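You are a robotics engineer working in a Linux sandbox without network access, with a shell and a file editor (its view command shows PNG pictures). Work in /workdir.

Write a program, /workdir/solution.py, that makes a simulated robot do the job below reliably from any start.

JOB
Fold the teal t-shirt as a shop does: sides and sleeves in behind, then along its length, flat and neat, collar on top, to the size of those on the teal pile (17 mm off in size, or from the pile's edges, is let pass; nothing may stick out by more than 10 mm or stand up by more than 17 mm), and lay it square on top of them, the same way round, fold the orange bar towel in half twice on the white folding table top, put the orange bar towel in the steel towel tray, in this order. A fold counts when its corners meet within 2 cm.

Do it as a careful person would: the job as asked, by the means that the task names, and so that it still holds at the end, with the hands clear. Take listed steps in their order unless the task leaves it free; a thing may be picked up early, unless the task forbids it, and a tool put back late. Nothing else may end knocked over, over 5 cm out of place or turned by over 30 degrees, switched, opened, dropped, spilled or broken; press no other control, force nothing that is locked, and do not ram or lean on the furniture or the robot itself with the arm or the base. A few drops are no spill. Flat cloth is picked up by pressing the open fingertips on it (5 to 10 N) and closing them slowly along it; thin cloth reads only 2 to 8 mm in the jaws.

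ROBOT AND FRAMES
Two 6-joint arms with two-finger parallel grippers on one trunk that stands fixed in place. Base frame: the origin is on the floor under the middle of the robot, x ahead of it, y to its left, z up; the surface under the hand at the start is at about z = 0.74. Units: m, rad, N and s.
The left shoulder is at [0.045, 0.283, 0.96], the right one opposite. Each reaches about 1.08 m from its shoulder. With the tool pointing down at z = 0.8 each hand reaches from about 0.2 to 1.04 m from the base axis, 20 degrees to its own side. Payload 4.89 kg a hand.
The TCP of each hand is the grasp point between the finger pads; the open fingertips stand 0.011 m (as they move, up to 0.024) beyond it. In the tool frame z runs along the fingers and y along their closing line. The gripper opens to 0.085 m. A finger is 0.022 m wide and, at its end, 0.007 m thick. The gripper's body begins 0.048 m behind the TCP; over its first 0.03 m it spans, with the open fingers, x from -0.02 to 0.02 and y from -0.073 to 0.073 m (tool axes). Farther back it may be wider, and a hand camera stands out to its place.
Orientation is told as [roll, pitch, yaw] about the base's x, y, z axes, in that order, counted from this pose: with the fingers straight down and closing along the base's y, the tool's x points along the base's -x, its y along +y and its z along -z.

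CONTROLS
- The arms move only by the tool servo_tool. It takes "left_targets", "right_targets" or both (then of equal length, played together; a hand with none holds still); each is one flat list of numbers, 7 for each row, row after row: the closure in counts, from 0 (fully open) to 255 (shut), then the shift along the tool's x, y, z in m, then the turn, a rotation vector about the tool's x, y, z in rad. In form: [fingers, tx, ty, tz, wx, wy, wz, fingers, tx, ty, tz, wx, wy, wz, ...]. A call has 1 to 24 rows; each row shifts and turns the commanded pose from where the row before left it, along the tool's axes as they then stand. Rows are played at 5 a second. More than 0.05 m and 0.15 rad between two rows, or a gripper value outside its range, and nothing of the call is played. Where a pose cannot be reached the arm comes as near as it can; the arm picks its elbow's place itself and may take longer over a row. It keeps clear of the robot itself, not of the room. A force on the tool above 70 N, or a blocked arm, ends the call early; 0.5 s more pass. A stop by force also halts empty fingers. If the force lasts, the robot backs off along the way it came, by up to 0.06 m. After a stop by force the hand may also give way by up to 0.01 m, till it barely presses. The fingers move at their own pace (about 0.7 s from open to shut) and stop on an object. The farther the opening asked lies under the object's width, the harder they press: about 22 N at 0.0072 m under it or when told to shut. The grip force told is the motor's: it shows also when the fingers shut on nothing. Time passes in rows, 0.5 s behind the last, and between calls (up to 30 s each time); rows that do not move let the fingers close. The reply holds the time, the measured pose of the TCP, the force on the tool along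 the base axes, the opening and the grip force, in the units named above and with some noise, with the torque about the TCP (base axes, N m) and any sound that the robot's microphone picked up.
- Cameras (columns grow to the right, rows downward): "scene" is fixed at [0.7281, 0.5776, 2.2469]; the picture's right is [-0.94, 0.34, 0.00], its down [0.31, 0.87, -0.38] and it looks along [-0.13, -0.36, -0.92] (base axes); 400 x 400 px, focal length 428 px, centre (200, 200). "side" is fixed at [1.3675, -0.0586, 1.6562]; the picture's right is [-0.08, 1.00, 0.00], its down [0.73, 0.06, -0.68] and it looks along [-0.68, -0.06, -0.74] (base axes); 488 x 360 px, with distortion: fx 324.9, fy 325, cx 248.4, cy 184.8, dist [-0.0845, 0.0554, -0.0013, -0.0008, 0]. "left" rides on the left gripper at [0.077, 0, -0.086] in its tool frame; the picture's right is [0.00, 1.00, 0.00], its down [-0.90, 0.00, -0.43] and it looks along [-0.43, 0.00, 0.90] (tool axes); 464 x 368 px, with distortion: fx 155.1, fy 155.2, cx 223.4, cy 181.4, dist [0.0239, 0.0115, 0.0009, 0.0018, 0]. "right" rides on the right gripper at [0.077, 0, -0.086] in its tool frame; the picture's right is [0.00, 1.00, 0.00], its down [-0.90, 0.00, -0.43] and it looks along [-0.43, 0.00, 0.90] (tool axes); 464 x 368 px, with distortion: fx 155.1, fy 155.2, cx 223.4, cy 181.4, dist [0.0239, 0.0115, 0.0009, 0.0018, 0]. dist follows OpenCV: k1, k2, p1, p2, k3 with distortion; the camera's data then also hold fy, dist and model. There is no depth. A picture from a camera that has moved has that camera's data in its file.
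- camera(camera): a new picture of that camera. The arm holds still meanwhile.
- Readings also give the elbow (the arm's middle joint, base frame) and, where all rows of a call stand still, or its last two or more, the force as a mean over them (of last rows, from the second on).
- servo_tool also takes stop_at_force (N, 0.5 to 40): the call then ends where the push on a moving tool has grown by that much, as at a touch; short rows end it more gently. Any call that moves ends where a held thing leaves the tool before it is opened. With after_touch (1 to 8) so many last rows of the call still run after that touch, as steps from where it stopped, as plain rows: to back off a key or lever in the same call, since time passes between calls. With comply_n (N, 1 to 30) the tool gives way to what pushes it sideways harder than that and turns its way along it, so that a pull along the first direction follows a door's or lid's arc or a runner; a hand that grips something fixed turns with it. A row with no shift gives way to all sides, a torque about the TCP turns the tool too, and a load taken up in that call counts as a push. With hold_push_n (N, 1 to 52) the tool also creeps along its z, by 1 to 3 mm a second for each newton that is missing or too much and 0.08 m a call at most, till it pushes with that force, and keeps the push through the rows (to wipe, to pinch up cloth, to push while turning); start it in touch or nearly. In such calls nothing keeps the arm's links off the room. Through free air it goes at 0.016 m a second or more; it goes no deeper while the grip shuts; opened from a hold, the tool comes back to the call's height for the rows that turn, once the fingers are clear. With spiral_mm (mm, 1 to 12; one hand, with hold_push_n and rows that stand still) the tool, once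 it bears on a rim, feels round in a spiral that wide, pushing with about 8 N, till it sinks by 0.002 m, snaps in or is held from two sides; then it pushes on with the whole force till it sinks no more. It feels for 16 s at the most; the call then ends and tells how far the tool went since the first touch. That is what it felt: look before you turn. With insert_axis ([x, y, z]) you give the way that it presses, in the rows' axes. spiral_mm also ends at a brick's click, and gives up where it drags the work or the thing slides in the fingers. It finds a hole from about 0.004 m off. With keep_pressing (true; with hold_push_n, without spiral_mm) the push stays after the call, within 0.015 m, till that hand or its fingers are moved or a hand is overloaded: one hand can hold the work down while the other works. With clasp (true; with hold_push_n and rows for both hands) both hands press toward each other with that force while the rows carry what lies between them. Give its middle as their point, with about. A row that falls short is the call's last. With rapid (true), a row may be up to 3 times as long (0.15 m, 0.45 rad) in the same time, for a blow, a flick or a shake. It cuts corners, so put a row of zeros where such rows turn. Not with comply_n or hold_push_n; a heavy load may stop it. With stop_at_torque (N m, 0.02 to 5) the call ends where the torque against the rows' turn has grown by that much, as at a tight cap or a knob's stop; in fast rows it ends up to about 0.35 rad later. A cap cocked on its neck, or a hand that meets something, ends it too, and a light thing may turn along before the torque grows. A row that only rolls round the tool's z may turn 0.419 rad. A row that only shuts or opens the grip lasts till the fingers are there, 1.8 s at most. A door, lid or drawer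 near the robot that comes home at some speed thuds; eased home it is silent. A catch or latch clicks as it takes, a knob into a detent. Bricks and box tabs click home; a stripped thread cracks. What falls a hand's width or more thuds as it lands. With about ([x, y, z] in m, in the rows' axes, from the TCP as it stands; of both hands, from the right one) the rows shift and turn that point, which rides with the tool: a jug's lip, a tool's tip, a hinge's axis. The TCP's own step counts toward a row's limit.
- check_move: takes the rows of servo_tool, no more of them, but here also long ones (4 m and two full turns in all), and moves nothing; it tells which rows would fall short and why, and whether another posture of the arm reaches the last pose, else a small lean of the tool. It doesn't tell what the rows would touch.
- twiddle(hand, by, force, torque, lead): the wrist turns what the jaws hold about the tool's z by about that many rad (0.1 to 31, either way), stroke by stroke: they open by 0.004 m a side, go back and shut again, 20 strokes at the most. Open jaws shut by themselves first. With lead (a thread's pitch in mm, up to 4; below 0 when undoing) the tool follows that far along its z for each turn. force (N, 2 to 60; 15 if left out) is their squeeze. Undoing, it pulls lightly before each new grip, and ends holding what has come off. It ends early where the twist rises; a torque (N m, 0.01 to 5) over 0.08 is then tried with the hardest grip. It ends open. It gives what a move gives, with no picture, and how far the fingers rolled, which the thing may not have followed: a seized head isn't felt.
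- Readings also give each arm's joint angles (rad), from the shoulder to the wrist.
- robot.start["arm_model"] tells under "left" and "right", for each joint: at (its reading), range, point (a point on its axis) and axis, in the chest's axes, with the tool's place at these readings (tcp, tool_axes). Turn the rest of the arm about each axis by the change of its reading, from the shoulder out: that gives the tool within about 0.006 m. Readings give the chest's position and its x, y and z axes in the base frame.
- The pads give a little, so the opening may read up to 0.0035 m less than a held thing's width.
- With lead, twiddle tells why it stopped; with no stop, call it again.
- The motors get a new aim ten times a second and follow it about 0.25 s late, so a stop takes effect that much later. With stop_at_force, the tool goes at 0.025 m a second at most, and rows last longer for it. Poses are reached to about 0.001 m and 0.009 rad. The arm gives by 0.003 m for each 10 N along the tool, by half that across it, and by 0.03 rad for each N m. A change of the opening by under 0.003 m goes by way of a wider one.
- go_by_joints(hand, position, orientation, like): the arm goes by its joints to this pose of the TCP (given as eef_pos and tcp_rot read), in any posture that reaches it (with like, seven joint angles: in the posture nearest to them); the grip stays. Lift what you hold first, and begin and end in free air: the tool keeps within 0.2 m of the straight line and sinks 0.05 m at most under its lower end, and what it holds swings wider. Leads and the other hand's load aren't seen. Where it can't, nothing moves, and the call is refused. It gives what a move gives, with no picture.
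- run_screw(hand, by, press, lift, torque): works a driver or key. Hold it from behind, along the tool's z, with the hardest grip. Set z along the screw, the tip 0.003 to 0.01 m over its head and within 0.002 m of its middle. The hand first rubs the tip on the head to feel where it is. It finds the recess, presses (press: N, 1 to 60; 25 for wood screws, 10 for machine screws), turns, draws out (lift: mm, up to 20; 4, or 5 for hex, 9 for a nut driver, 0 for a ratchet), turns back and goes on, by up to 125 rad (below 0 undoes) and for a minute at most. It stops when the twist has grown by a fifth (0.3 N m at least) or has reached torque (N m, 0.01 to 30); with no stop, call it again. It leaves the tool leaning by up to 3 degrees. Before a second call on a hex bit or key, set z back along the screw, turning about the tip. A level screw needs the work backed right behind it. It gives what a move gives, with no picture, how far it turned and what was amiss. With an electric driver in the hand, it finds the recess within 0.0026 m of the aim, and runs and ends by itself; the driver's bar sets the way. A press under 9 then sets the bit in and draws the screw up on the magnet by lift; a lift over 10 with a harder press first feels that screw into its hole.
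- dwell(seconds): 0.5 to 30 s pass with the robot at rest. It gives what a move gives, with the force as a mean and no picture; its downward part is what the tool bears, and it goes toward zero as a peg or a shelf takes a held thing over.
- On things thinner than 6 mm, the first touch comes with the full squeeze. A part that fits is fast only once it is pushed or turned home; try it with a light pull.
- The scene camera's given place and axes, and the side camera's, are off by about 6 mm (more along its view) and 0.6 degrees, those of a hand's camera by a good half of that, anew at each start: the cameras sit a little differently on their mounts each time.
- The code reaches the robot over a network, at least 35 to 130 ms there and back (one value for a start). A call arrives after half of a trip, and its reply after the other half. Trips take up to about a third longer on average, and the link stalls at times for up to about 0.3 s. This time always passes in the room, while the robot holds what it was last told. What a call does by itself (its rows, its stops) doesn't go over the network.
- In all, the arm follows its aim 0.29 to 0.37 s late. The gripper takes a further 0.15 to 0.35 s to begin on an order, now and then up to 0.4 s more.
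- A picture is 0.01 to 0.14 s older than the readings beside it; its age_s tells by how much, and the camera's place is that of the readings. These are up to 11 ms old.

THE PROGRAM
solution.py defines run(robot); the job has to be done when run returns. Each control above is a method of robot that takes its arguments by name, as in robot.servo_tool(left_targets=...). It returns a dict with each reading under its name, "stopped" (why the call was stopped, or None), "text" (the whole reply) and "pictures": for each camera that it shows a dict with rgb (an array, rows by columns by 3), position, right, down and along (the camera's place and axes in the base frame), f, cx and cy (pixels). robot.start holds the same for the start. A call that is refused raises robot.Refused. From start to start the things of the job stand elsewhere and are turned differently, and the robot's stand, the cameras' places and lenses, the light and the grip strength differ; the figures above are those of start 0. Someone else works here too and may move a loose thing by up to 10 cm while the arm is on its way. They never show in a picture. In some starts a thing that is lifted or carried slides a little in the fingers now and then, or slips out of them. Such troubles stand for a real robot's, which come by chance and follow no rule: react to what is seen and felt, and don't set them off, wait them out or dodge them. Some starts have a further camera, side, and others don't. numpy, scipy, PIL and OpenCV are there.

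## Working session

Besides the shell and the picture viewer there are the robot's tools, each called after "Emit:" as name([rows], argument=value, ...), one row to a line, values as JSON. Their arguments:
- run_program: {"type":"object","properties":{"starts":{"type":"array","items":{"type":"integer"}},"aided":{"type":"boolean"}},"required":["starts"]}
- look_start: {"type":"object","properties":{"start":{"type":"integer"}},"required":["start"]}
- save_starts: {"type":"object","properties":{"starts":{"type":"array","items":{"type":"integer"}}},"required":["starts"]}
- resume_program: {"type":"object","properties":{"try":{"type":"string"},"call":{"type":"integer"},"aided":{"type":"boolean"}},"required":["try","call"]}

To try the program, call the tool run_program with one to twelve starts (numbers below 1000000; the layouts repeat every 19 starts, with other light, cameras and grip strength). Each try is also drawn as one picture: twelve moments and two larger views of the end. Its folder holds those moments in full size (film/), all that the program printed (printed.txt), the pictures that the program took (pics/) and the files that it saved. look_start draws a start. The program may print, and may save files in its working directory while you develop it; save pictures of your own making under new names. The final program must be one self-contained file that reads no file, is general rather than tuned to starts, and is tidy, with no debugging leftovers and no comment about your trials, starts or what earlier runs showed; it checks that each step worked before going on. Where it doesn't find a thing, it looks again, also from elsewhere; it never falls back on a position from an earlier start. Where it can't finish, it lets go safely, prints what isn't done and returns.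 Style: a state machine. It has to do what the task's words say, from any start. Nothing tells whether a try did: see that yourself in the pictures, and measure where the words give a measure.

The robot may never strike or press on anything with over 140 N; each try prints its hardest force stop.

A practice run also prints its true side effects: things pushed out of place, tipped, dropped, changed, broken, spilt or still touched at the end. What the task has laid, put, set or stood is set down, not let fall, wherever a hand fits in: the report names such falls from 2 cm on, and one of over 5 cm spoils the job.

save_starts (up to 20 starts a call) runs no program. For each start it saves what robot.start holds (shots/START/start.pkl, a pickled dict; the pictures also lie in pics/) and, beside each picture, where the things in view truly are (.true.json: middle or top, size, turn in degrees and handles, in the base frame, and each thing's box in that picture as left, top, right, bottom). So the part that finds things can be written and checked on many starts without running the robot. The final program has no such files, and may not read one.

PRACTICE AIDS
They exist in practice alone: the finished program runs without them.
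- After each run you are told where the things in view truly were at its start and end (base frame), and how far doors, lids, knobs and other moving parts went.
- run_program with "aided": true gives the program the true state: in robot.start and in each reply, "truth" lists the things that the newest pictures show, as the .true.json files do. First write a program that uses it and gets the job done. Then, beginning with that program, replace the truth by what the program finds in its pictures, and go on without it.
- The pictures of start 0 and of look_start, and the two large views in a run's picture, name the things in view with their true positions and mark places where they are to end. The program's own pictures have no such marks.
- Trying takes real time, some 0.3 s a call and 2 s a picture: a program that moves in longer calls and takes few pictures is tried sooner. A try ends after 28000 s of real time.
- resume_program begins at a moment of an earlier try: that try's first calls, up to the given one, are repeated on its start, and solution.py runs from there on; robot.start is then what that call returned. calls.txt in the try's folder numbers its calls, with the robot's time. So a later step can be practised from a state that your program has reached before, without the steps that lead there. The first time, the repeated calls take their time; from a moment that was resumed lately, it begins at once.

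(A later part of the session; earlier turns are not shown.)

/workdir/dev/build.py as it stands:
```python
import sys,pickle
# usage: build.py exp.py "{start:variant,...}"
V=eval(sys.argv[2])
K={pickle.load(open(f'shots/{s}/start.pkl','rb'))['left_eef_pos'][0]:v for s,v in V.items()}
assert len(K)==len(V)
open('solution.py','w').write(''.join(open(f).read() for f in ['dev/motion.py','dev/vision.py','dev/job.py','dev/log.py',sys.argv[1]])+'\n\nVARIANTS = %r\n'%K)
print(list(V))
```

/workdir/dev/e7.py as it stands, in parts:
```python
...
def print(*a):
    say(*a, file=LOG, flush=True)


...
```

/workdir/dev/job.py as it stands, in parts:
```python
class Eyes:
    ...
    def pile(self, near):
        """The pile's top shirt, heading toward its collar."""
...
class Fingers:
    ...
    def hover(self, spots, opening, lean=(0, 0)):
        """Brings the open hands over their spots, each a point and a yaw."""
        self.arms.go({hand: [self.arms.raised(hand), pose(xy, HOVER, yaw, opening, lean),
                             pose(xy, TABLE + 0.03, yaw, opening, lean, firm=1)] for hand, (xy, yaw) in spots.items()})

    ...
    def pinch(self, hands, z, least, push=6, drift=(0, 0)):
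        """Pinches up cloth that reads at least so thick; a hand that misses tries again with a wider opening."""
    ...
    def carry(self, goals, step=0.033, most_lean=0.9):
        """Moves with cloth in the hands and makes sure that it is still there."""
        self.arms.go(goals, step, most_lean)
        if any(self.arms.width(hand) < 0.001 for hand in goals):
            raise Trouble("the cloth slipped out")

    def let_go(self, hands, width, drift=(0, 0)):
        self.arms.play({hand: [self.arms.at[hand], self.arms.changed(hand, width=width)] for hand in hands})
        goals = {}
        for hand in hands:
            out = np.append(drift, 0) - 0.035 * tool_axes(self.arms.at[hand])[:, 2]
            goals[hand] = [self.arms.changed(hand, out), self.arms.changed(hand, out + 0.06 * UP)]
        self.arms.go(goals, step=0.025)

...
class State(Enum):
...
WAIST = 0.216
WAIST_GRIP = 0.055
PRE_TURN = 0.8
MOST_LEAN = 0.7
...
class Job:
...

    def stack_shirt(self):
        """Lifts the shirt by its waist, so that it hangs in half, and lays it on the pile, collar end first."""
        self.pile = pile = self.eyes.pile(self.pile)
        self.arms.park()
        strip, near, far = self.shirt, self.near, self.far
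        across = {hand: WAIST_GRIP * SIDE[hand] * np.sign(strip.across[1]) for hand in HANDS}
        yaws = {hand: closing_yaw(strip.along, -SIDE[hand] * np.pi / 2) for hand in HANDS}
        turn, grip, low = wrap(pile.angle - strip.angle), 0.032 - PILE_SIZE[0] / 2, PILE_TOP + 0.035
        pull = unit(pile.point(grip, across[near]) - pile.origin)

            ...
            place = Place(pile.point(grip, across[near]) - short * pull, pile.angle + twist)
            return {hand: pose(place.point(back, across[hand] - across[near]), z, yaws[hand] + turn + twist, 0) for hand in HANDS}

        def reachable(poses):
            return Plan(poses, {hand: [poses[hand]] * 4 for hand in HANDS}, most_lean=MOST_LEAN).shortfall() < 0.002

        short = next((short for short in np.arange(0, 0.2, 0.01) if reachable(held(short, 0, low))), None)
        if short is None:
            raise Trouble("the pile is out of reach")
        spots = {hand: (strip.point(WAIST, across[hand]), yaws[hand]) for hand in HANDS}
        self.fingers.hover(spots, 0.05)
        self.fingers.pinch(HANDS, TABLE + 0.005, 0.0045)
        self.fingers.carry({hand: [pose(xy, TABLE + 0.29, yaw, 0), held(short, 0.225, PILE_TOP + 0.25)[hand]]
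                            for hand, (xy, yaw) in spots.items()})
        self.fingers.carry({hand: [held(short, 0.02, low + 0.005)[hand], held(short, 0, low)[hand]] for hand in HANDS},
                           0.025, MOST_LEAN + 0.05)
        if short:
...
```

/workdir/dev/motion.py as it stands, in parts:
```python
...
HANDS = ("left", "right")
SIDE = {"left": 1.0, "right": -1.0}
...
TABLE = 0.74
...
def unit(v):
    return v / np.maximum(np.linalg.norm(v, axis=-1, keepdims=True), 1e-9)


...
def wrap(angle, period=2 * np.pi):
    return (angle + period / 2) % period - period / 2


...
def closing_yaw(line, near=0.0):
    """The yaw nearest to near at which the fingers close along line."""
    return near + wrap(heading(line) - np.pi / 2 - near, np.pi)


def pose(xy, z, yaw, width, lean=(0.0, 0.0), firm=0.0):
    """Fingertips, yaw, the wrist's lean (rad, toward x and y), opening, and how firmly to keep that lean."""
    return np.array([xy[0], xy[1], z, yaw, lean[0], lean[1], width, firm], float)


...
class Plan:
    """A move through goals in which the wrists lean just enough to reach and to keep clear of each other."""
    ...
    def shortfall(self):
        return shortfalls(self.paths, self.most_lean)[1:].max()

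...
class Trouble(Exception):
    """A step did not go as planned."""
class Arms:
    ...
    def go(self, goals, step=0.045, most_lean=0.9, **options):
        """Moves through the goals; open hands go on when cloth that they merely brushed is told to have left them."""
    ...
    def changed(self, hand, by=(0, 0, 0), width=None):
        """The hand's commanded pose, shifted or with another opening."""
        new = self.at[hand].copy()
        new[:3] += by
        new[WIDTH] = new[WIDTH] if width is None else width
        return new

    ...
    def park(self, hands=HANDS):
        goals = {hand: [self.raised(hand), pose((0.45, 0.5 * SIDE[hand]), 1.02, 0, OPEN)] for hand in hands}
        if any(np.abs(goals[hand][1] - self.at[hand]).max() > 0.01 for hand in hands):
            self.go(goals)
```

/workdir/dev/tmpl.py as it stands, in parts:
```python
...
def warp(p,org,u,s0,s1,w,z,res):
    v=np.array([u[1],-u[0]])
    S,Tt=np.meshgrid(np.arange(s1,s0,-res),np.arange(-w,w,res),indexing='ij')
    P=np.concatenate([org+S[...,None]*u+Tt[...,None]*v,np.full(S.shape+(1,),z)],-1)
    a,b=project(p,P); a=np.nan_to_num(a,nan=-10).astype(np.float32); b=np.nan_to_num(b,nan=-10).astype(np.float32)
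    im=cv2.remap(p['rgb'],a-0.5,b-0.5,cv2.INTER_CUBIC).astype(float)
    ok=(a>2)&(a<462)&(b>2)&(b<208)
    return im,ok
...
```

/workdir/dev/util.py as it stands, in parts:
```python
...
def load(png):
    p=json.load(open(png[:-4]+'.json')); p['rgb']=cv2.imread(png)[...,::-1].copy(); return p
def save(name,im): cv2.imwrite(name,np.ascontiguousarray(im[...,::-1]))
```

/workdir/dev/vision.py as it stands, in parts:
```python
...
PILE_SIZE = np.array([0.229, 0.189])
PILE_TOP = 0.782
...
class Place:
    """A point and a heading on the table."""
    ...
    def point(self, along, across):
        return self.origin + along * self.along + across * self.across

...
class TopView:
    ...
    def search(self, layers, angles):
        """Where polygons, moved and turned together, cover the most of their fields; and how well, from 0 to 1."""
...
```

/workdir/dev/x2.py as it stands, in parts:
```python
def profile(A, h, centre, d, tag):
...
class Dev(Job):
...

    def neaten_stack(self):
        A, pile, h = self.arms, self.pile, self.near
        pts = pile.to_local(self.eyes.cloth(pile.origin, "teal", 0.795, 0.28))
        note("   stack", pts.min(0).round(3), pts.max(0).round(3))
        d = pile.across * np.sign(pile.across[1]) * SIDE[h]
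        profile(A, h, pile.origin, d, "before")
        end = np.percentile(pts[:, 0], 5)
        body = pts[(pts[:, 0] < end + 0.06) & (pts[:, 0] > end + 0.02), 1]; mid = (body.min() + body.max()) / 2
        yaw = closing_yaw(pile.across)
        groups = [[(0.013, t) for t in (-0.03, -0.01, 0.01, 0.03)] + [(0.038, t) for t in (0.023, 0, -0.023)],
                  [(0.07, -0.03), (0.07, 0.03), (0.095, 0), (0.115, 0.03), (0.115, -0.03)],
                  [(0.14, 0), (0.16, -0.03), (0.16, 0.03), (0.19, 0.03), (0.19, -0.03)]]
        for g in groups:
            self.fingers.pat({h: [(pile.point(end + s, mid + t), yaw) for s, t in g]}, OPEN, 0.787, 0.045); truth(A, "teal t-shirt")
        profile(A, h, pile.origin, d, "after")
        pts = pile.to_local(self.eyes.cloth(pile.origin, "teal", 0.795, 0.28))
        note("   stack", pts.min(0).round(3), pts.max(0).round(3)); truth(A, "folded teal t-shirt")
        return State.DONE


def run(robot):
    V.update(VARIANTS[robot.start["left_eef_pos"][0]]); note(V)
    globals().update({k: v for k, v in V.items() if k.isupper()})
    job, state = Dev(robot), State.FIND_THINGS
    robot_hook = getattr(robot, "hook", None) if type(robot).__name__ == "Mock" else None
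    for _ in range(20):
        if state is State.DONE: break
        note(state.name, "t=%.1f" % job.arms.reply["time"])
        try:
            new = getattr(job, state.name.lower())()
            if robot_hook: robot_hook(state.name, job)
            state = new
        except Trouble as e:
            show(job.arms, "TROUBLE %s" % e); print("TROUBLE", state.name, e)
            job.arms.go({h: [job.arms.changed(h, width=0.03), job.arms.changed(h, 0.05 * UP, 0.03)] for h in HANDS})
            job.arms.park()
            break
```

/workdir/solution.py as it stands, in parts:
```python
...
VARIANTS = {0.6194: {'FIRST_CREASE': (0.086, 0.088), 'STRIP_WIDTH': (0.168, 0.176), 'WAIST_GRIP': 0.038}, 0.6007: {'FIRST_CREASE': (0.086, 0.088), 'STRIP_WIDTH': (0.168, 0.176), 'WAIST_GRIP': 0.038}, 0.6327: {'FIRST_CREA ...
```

View /workdir/dev/o.png

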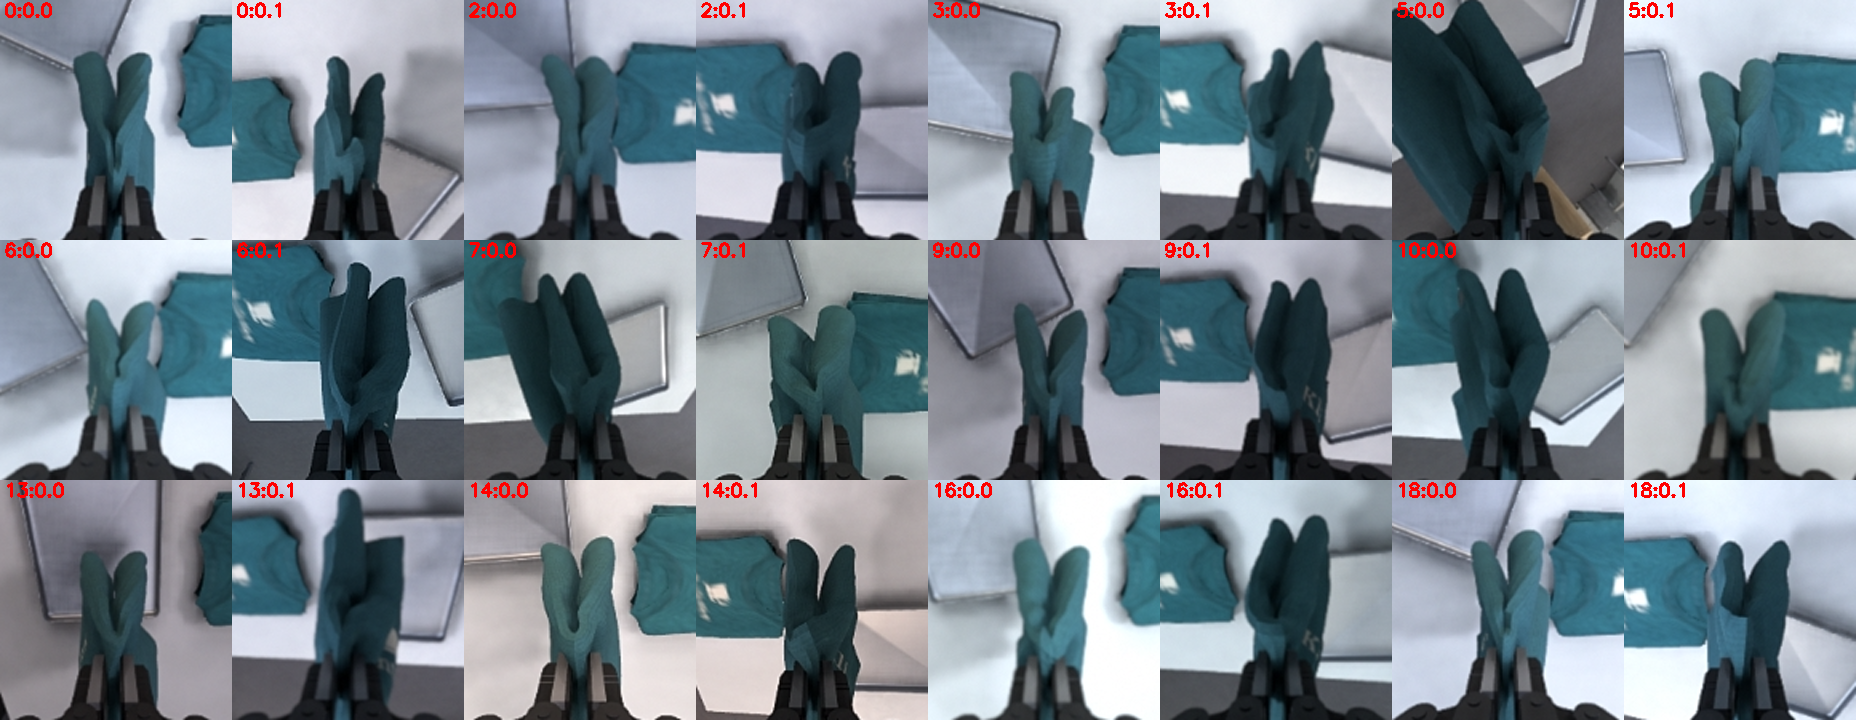

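```bash
cd /workdir; cat > /tmp/stack.py <<'E'
    def stack_shirt(self):
        """Lifts the shirt by its waist, so that it hangs in half, and lays it on the pile, collar end first."""
        self.pile = pile = self.eyes.pile(self.pile)
        self.arms.park()
        strip, near, far = self.shirt, self.near, self.far
        side = SIDE[near] * np.sign(strip.across[1])
        across = {near: side * WAIST_GRIPS[0], far: -side * WAIST_GRIPS[1]}
        yaws = {hand: closing_yaw(strip.along, -SIDE[hand] * np.pi / 2) for hand in HANDS}
        turn, grip, low = wrap(pile.angle - strip.angle), 0.032 - PILE_SIZE[0] / 2, PILE_TOP + 0.035
        pull = unit(pile.point(grip, across[near]) - pile.origin)

        def held(short, back):
            twist = PRE_TURN * short * across[near]
            place = Place(pile.point(grip, across[near]) - short * pull, pile.angle + twist)
            z = low + max(back / 4, 1.025 * back - 0.0155)
            return {hand: pose(place.point(back, across[hand] - across[near]), z, yaws[hand] + turn + twist, 0) for hand in HANDS}

        def reachable(poses):
            return Plan(poses, {hand: [poses[hand]] * 4 for hand in HANDS}, most_lean=MOST_LEAN).shortfall() < 0.002

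        options = [(max(0, miss - EARLY), min(miss, EARLY)) for miss in np.arange(0, 0.25, 0.01)]
        short, early = next((option for option in options if reachable(held(*option))), (None, None))
        if short is None:
            raise Trouble("the pile is out of reach")
        spots = {hand: (strip.point(WAIST, across[hand]), yaws[hand]) for hand in HANDS}
        self.fingers.hover(spots, 0.05)
        self.fingers.pinch(HANDS, TABLE + 0.005, 0.0045)
        self.fingers.carry({hand: [pose(xy + PEEL * strip.along, TABLE + 0.22, yaw, 0), pose(xy + PEEL * strip.along, TABLE + 0.29, yaw, 0), held(short, 0.225)[hand]]
                            for hand, (xy, yaw) in spots.items()})
        self.fingers.carry({hand: [held(short, max(early, 0.02))[hand], held(short, early)[hand]] for hand in HANDS},
                           0.025, MOST_LEAN + 0.05)
        if early or short:
            self.fingers.let_go([far], 0.025)
            self.arms.go({far: [self.arms.changed(far, (-0.1, 0.15 * SIDE[far], 0.03))]})
            self.fingers.carry({near: [held(short, min(early, 0.02))[near], held(short, 0)[near], held(0, 0)[near]]}, 0.015)
        self.fingers.let_go([near] if early or short else HANDS, 0.025, -0.01 * pile.along)
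        return State.NEATEN_STACK

E
python - <<'E'
s=open('/workdir/dev/job.py').read()
a=s.index("    def stack_shirt"); b=s.index("    def neaten_stack")
s=s[:a]+open('/tmp/stack.py').read()+s[b:]
s=s.replace("WAIST_GRIP = 0.055\n","WAIST_GRIPS = (0.05, 0.05)\nEARLY = 0.06\nPEEL = 0.0\n").replace("PRE_TURN = 0.8","PRE_TURN = 14.5")
open('/workdir/dev/job.py','w').write(s)
s=open('/workdir/dev/x2.py').read()
s=s.replace('V.update(VARIANTS[robot.start["left_eef_pos"][0]])','V.update(VARIANTS.get(robot.start["left_eef_pos"][0]) or list(VARIANTS.values())[0])')
s=s.replace('        profile(A, h, pile.origin, d, "before")\n','        if V.get("nopat"): return State.DONE\n')
open('/workdir/dev/x2.py','w').write(s)
E
python dev/build.py dev/x2.py "{16:dict(WAIST_GRIPS=(0.035,0.06),EARLY=0.13,nopat=1)}"; python dev/dry.py "[16]"; cat log.txt | tail -22 | cut -c1-220; grep -n "" runs/010_start16/calls.txt | sed -n 28,50p | tr '\n' ';'; grep "t=" runs/010_start16/log.txt | cut -c1-40 | head -14
```

```text
[16]
START 16 calls 50 sim 129 cpu 13
   fit [0.9284 0.0202] 185.1 err 0.0008 0.0021 extent [-0.001 -0.259] [0.448 0.094]
FOLD_SECOND_SIDE t=48.3
   gathered t=59.4 real=6  | l [0.881, 0.108, 0.742, 0.088, -0.0, -0.0] w16.0 f22 Fz0.0 | r [0.538, 0.069, 0.742, 0.088, -0.0, -0.0] w16.0 f22 Fz0.0
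   shut t=60.1 real=6  | l [0.881, 0.108, 0.742, 0.088, -0.0, -0.0] w5.0 f22 Fz0.0 | r [0.538, 0.069, 0.742, 0.088, -0.0, -0.0] w5.0 f22 Fz0.0
   carried t=62.8 real=6  | l [0.897, -0.076, 0.906, 0.088, -0.269, 0.162] w5.0 f22 Fz0.0 | r [0.553, -0.107, 0.897, 0.088, -0.0, -0.0] w5.0 f22 Fz0.0
   liftpic 10
   carried t=64.4 real=6  | l [0.89, 0.004, 0.833, 0.088, -0.087, 0.044] w5.0 f22 Fz0.0 | r [0.546, -0.032, 0.829, 0.088, -0.0, -0.0] w5.0 f22 Fz0.0
   carried t=66.0 real=6  | l [0.882, 0.091, 0.77, 0.088, -0.0, -0.0] w5.0 f22 Fz0.0 | r [0.539, 0.052, 0.77, 0.088, -0.0, -0.0] w5.0 f22 Fz0.0
INSPECT_SHIRT t=68.2
   pics 12 13
   fit [0.9282 0.0204] 185.0 err 0.0007 0.0018 extent [ 0.    -0.094] [0.446 0.094]
PRESS_CREASES t=80.2
STACK_SHIRT t=80.2
   pile [0.7801 0.473 ] -178.0
   gathered t=99.9 real=11  | l [0.71, 0.036, 0.745, -1.483, -0.01, 0.113] w16.0 f22 Fz0.0 | r [0.719, -0.058, 0.745, 1.659, 0.01, -0.113] w16.0 f22 Fz0.0
   shut t=100.6 real=11  | l [0.71, 0.036, 0.745, -1.483, -0.01, 0.113] w5.0 f22 Fz0.0 | r [0.719, -0.058, 0.745, 1.659, 0.01, -0.113] w5.0 f22 Fz0.0
   carried t=106.6 real=11  | l [0.618, 0.497, 1.032, -1.546, -0.0, 0.023] w5.0 f22 Fz0.0 | r [0.621, 0.402, 1.032, 1.595, -0.288, -0.449] w5.0 f22 Fz0.0
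   carried t=108.5 real=11  | l [0.713, 0.499, 0.935, -1.546, -0.0, -0.0] w5.0 f22 Fz0.0 | r [0.716, 0.404, 0.935, 1.595, -0.416, -0.562] w5.0 f22 Fz0.0
   carried t=115.7 real=11  | l [0.861, 0.511, 0.817, -1.536, -0.0, -0.0] w5.0 f22 Fz0.0
NEATEN_STACK t=117.9
   pics 16 17
   stack [-0.115 -0.096] [0.112 0.097]
28:28 71.1 s servo_tool;29:29 71.2 s camera;30:30 71.2 s camera;31:31 72.5 s servo_tool;32:32 81.4 s servo_tool;33:33 87.0 s servo_tool;34:34 89.4 s servo_tool;35:35 93.8 s servo_tool;36:36 95.0 s servo_tool;37:37 96.7 s servo_tool;38:38 100.3 s servo_tool;39:39 103.4 s servo_tool;40:40 103.5 s camera;41:41 109.2 s servo_tool;42:42 109.3 s camera;43:43 113.2 s servo_tool;44:44 116.5 s servo_tool;45:45 116.5 s camera;46:46 122.0 s servo_tool;47:47 122.2 s camera;48:48 127.6 s servo_tool;49:49 132.9 s servo_tool;50:50 133.0 s camera;FIND_THINGS t=0.0
INSPECT_SHIRT t=9.0
FOLD_FIRST_SIDE t=24.1
   gathered t=41.2 real=182  | l [0.889,
   shut t=43.2 real=246  | l [0.889, 0.0
   carried t=47.1 real=332  | l [0.895, 
INSPECT_SHIRT t=50.2
FOLD_SECOND_SIDE t=62.2
   gathered t=81.4 real=594  | l [0.882,
   shut t=89.4 real=833  | l [0.882, 0.0
   carried t=93.8 real=937  | l [0.881, 
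INSPECT_SHIRT t=96.7
PRESS_CREASES t=109.2
STACK_SHIRT t=109.2
```

```bash
cd /workdir; cat > dev/at.py <<'E'
"""at.py RUN STATE k starts: the call that ended just before the k-th entry of a state"""
import sys,re
for s in eval(sys.argv[4]):
    t=[float(l.split('t=')[1]) for l in open(f'runs/{sys.argv[1]}_start{s}/log.txt') if l.startswith(sys.argv[2]+' t=')][int(sys.argv[3])]
    print(s,[l.split()[0] for l in open(f'runs/{sys.argv[1]}_start{s}/calls.txt') if abs(float(l.split()[1])-t)<0.051])
E
python dev/at.py 010 INSPECT_SHIRT 2 "[16,13,3,9]"
```

```text
16 ['37']
13 ['38']
3 ['39']
9 ['38']
```

Emit:
resume_program(try="010_start16", call=37, aided=true)

```text
start 16: the program ran to its end; ended at 191 s after 36 calls; force stops 0; side effects: none; picture: runs/012_start16/film.png
truly, at the start (base frame, m): teal t-shirt middle [0.689, 0.099, 0.742]; orange bar towel middle [0.759, -0.352, 0.741]; white folding table top top [0.62, 0.1, 0.74], turned 90.0 degrees; towel tray top [0.45, 0.551, 0.744], turned 95.0 degrees; folded teal t-shirt middle [0.78, 0.473, 0.771], turned 92.0 degrees; folded teal t-shirt middle [0.78, 0.481, 0.75], turned 90.0 degrees
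truly, at the end (base frame, m): teal t-shirt middle [0.781, 0.479, 0.8]; orange bar towel middle [0.759, -0.352, 0.741]; white folding table top top [0.62, 0.1, 0.74], turned 90.0 degrees; towel tray top [0.45, 0.551, 0.744], turned 95.0 degrees; folded teal t-shirt middle [0.78, 0.473, 0.771], turned 92.0 degrees; folded teal t-shirt middle [0.78, 0.481, 0.75], turned 90.0 degrees; steel towel tray middle [0.45, 0.551, 0.75], turned 95.0 degrees
```

```bash
cd /workdir; ls -t runs | head -2; d=runs/$(ls -t runs | head -1); cat $d/log.txt | cut -c1-200
```

```text
012_start16
011_start0
{'WAIST_GRIPS': (0.035, 0.06), 'EARLY': 0.13, 'nopat': 1}
FIND_THINGS t=97.0
INSPECT_SHIRT t=106.7
   pics 4 5
   TRUTH teal t [0.698, -0.011, 0.747] [[0.495, 0.052, 0.754], [0.526, -0.121, 0.746], [0.936, -0.078, 0.751], [0.907, 0.107, 0.751]] 0.765
   fit [0.9294 0.0144] 186.6 err 0.0047 0.0117 extent [ 0.001 -0.095] [0.439 0.093]
PRESS_CREASES t=119.5
STACK_SHIRT t=119.5
   pile [0.7822 0.4724] -178.0
   TRUTH folded [0.78, 0.473, 0.771] 92.0 
   TRUTH folded [0.78, 0.481, 0.75] 90.0 
   gathered t=148.3 real=569  | l [0.715, 0.02, 0.745, -1.451, -0.023, 0.115] w16.0 f3 Fz7.6 | r [0.722, -0.069, 0.745, 1.686, 0.007, -0.115] w16.1 f3 Fz5.7
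   shut t=157.1 real=716  | l [0.715, 0.02, 0.747, -1.451, -0.026, 0.117] w6.3 f26 Fz0.8 | r [0.722, -0.069, 0.745, 1.684, 0.009, -0.114] w6.0 f23 Fz6.0
   carried t=164.1 real=823  | l [0.622, 0.493, 1.03, -1.541, -0.004, 0.031] w6.3 f26 Fz0.1 | r [0.621, 0.404, 1.031, 1.598, -0.286, -0.451] w6.0 f24 Fz-0.3
   carried t=166.3 real=859  | l [0.716, 0.494, 0.933, -1.539, -0.005, 0.007] w6.3 f26 Fz-0.7 | r [0.716, 0.406, 0.932, 1.596, -0.422, -0.565] w6.0 f23 Fz0.0
   carried t=174.6 real=959  | l [0.863, 0.506, 0.816, -1.538, -0.007, 0.002] w6.3 f26 Fz0.5
NEATEN_STACK t=177.7
   pics 8 9
   TRUTH teal t [0.781, 0.479, 0.8] [[0.669, 0.566, 0.781], [0.678, 0.38, 0.781], [0.866, 0.403, 0.789], [0.885, 0.56, 0.803]] 0.826
   stack [-0.108 -0.106] [0.117 0.094]
```

```bash
cd /workdir; python dev/vw.py 012 "[16]" NEATEN_STACK:0:0:0.0005,NEATEN_STACK:0:1:0.0005 1; python - <<'E'
import cv2,numpy as np,glob
a=cv2.imread('/workdir/dev/o.png'); a=np.hstack([a[:600],a[600:]]); F=sorted(glob.glob('/workdir/runs/012_start16/film/*'))[-4:]
print(F,cv2.imread(F[0]).shape)
b=np.hstack([cv2.resize(cv2.imread(f),None,fx=0.7,fy=0.7) for f in F[:3]]); W=max(a.shape[1],b.shape[1])
cv2.imwrite('/workdir/dev/o.png',np.vstack([np.pad(x,((0,0),(0,W-x.shape[1]),(0,0))) for x in (a,b)]))
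E
```

```text
['/workdir/runs/012_start16/film/08_124s.png', '/workdir/runs/012_start16/film/09_144s.png', '/workdir/runs/012_start16/film/10_175s.png', '/workdir/runs/012_start16/film/11_191s.png'] (400, 640, 3)
```

View /workdir/dev/o.png

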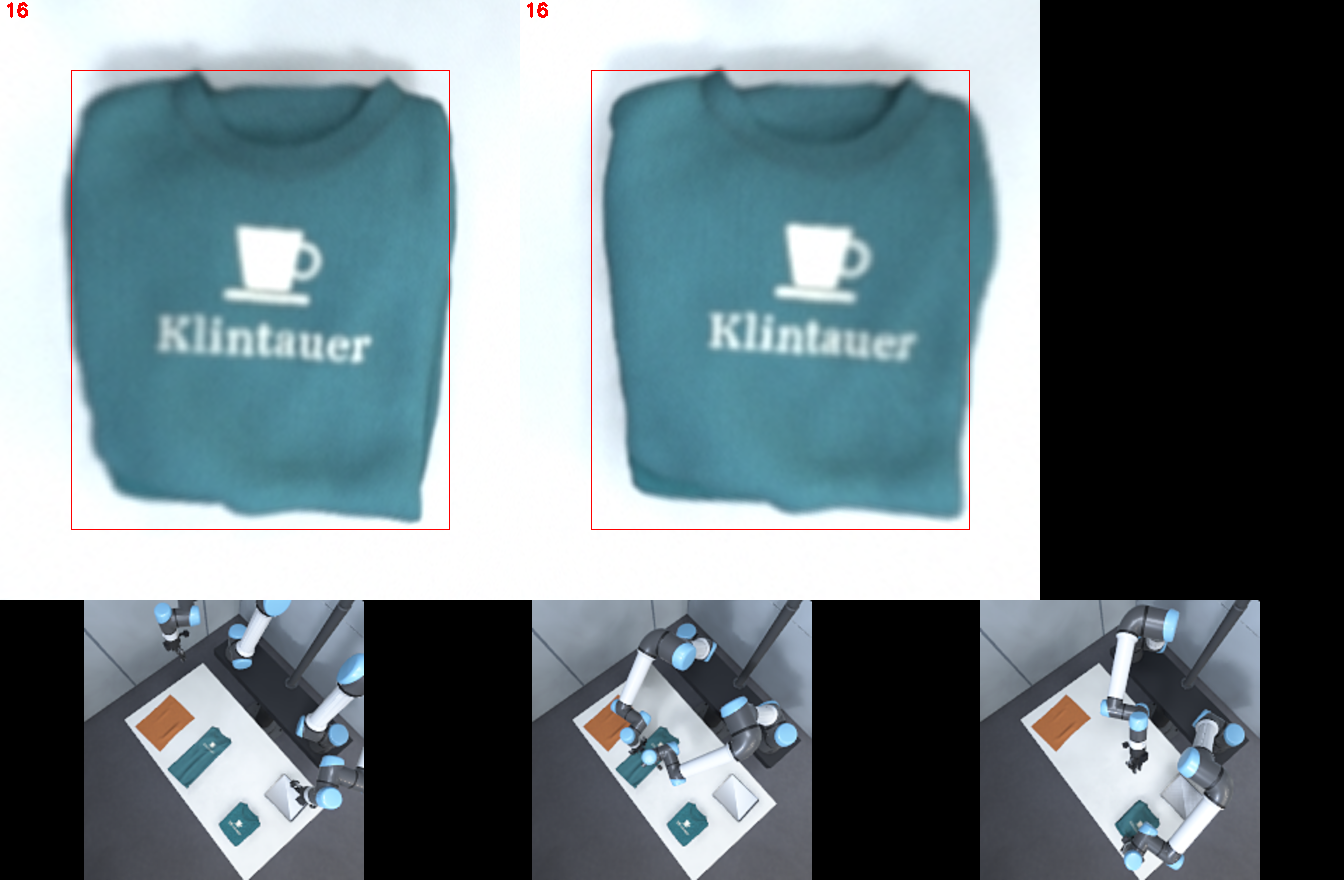

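```bash
cd /workdir; python - <<'E'
import sys,glob,re; sys.path.insert(0,'dev')
from tmpl import *
ims=[]
for s in [0,2,3,5,6,7,9,10,13,14,16,18]:
    t=open(f'runs/010_start{s}/log.txt').read(); t=t[t.index('STACK_SHIRT'):]
    l=[l for l in t.split('\n') if l.strip().startswith('carried')][0]; k=int(re.search(r'overpics (\d+)',t)[1])
    P={m[1]:np.array(eval(m[2])) for m in re.finditer(r'\| (\w) (\[.*?\])',l)}
    near='r' if s in(1,5,7,10) else 'l'; far='l' if near=='r' else 'r'
    d=P[near][:2]-P[far][:2]; d/=np.linalg.norm(d); mid=(P[near][:3]+P[far][:3])/2; u=np.array([-d[1],d[0]])
    F=[f for f in sorted(glob.glob(f'runs/010_start{s}/pics/*.png')) if '/000_' not in f][k:k+2]
    W={('l' if 'left' in f else 'r'):warp(load(f),mid[:2],u,-0.07,0.07,0.13,mid[2]-0.19,0.0006)[0] for f in F}
    n=W['l'].shape[1]//2; im=np.hstack([W[far][:,:n],W[near][:,n:]]); im=np.ascontiguousarray((255*(im.clip(0,255)/255)**0.65).astype(np.uint8))
    for a in (-0.11,-0.09,0.09,0.11): c=int((a+0.13)/0.0006); cv2.line(im,(c,0),(c,300),(255,0,0),1)
    cv2.putText(im,str(s),(n-10,18),0,0.7,(255,255,0),2); ims.append(im)
save('dev/o.png',np.vstack([np.hstack(ims[i:i+4]) for i in range(0,12,4)]))
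E
```

```text
(no output)
```

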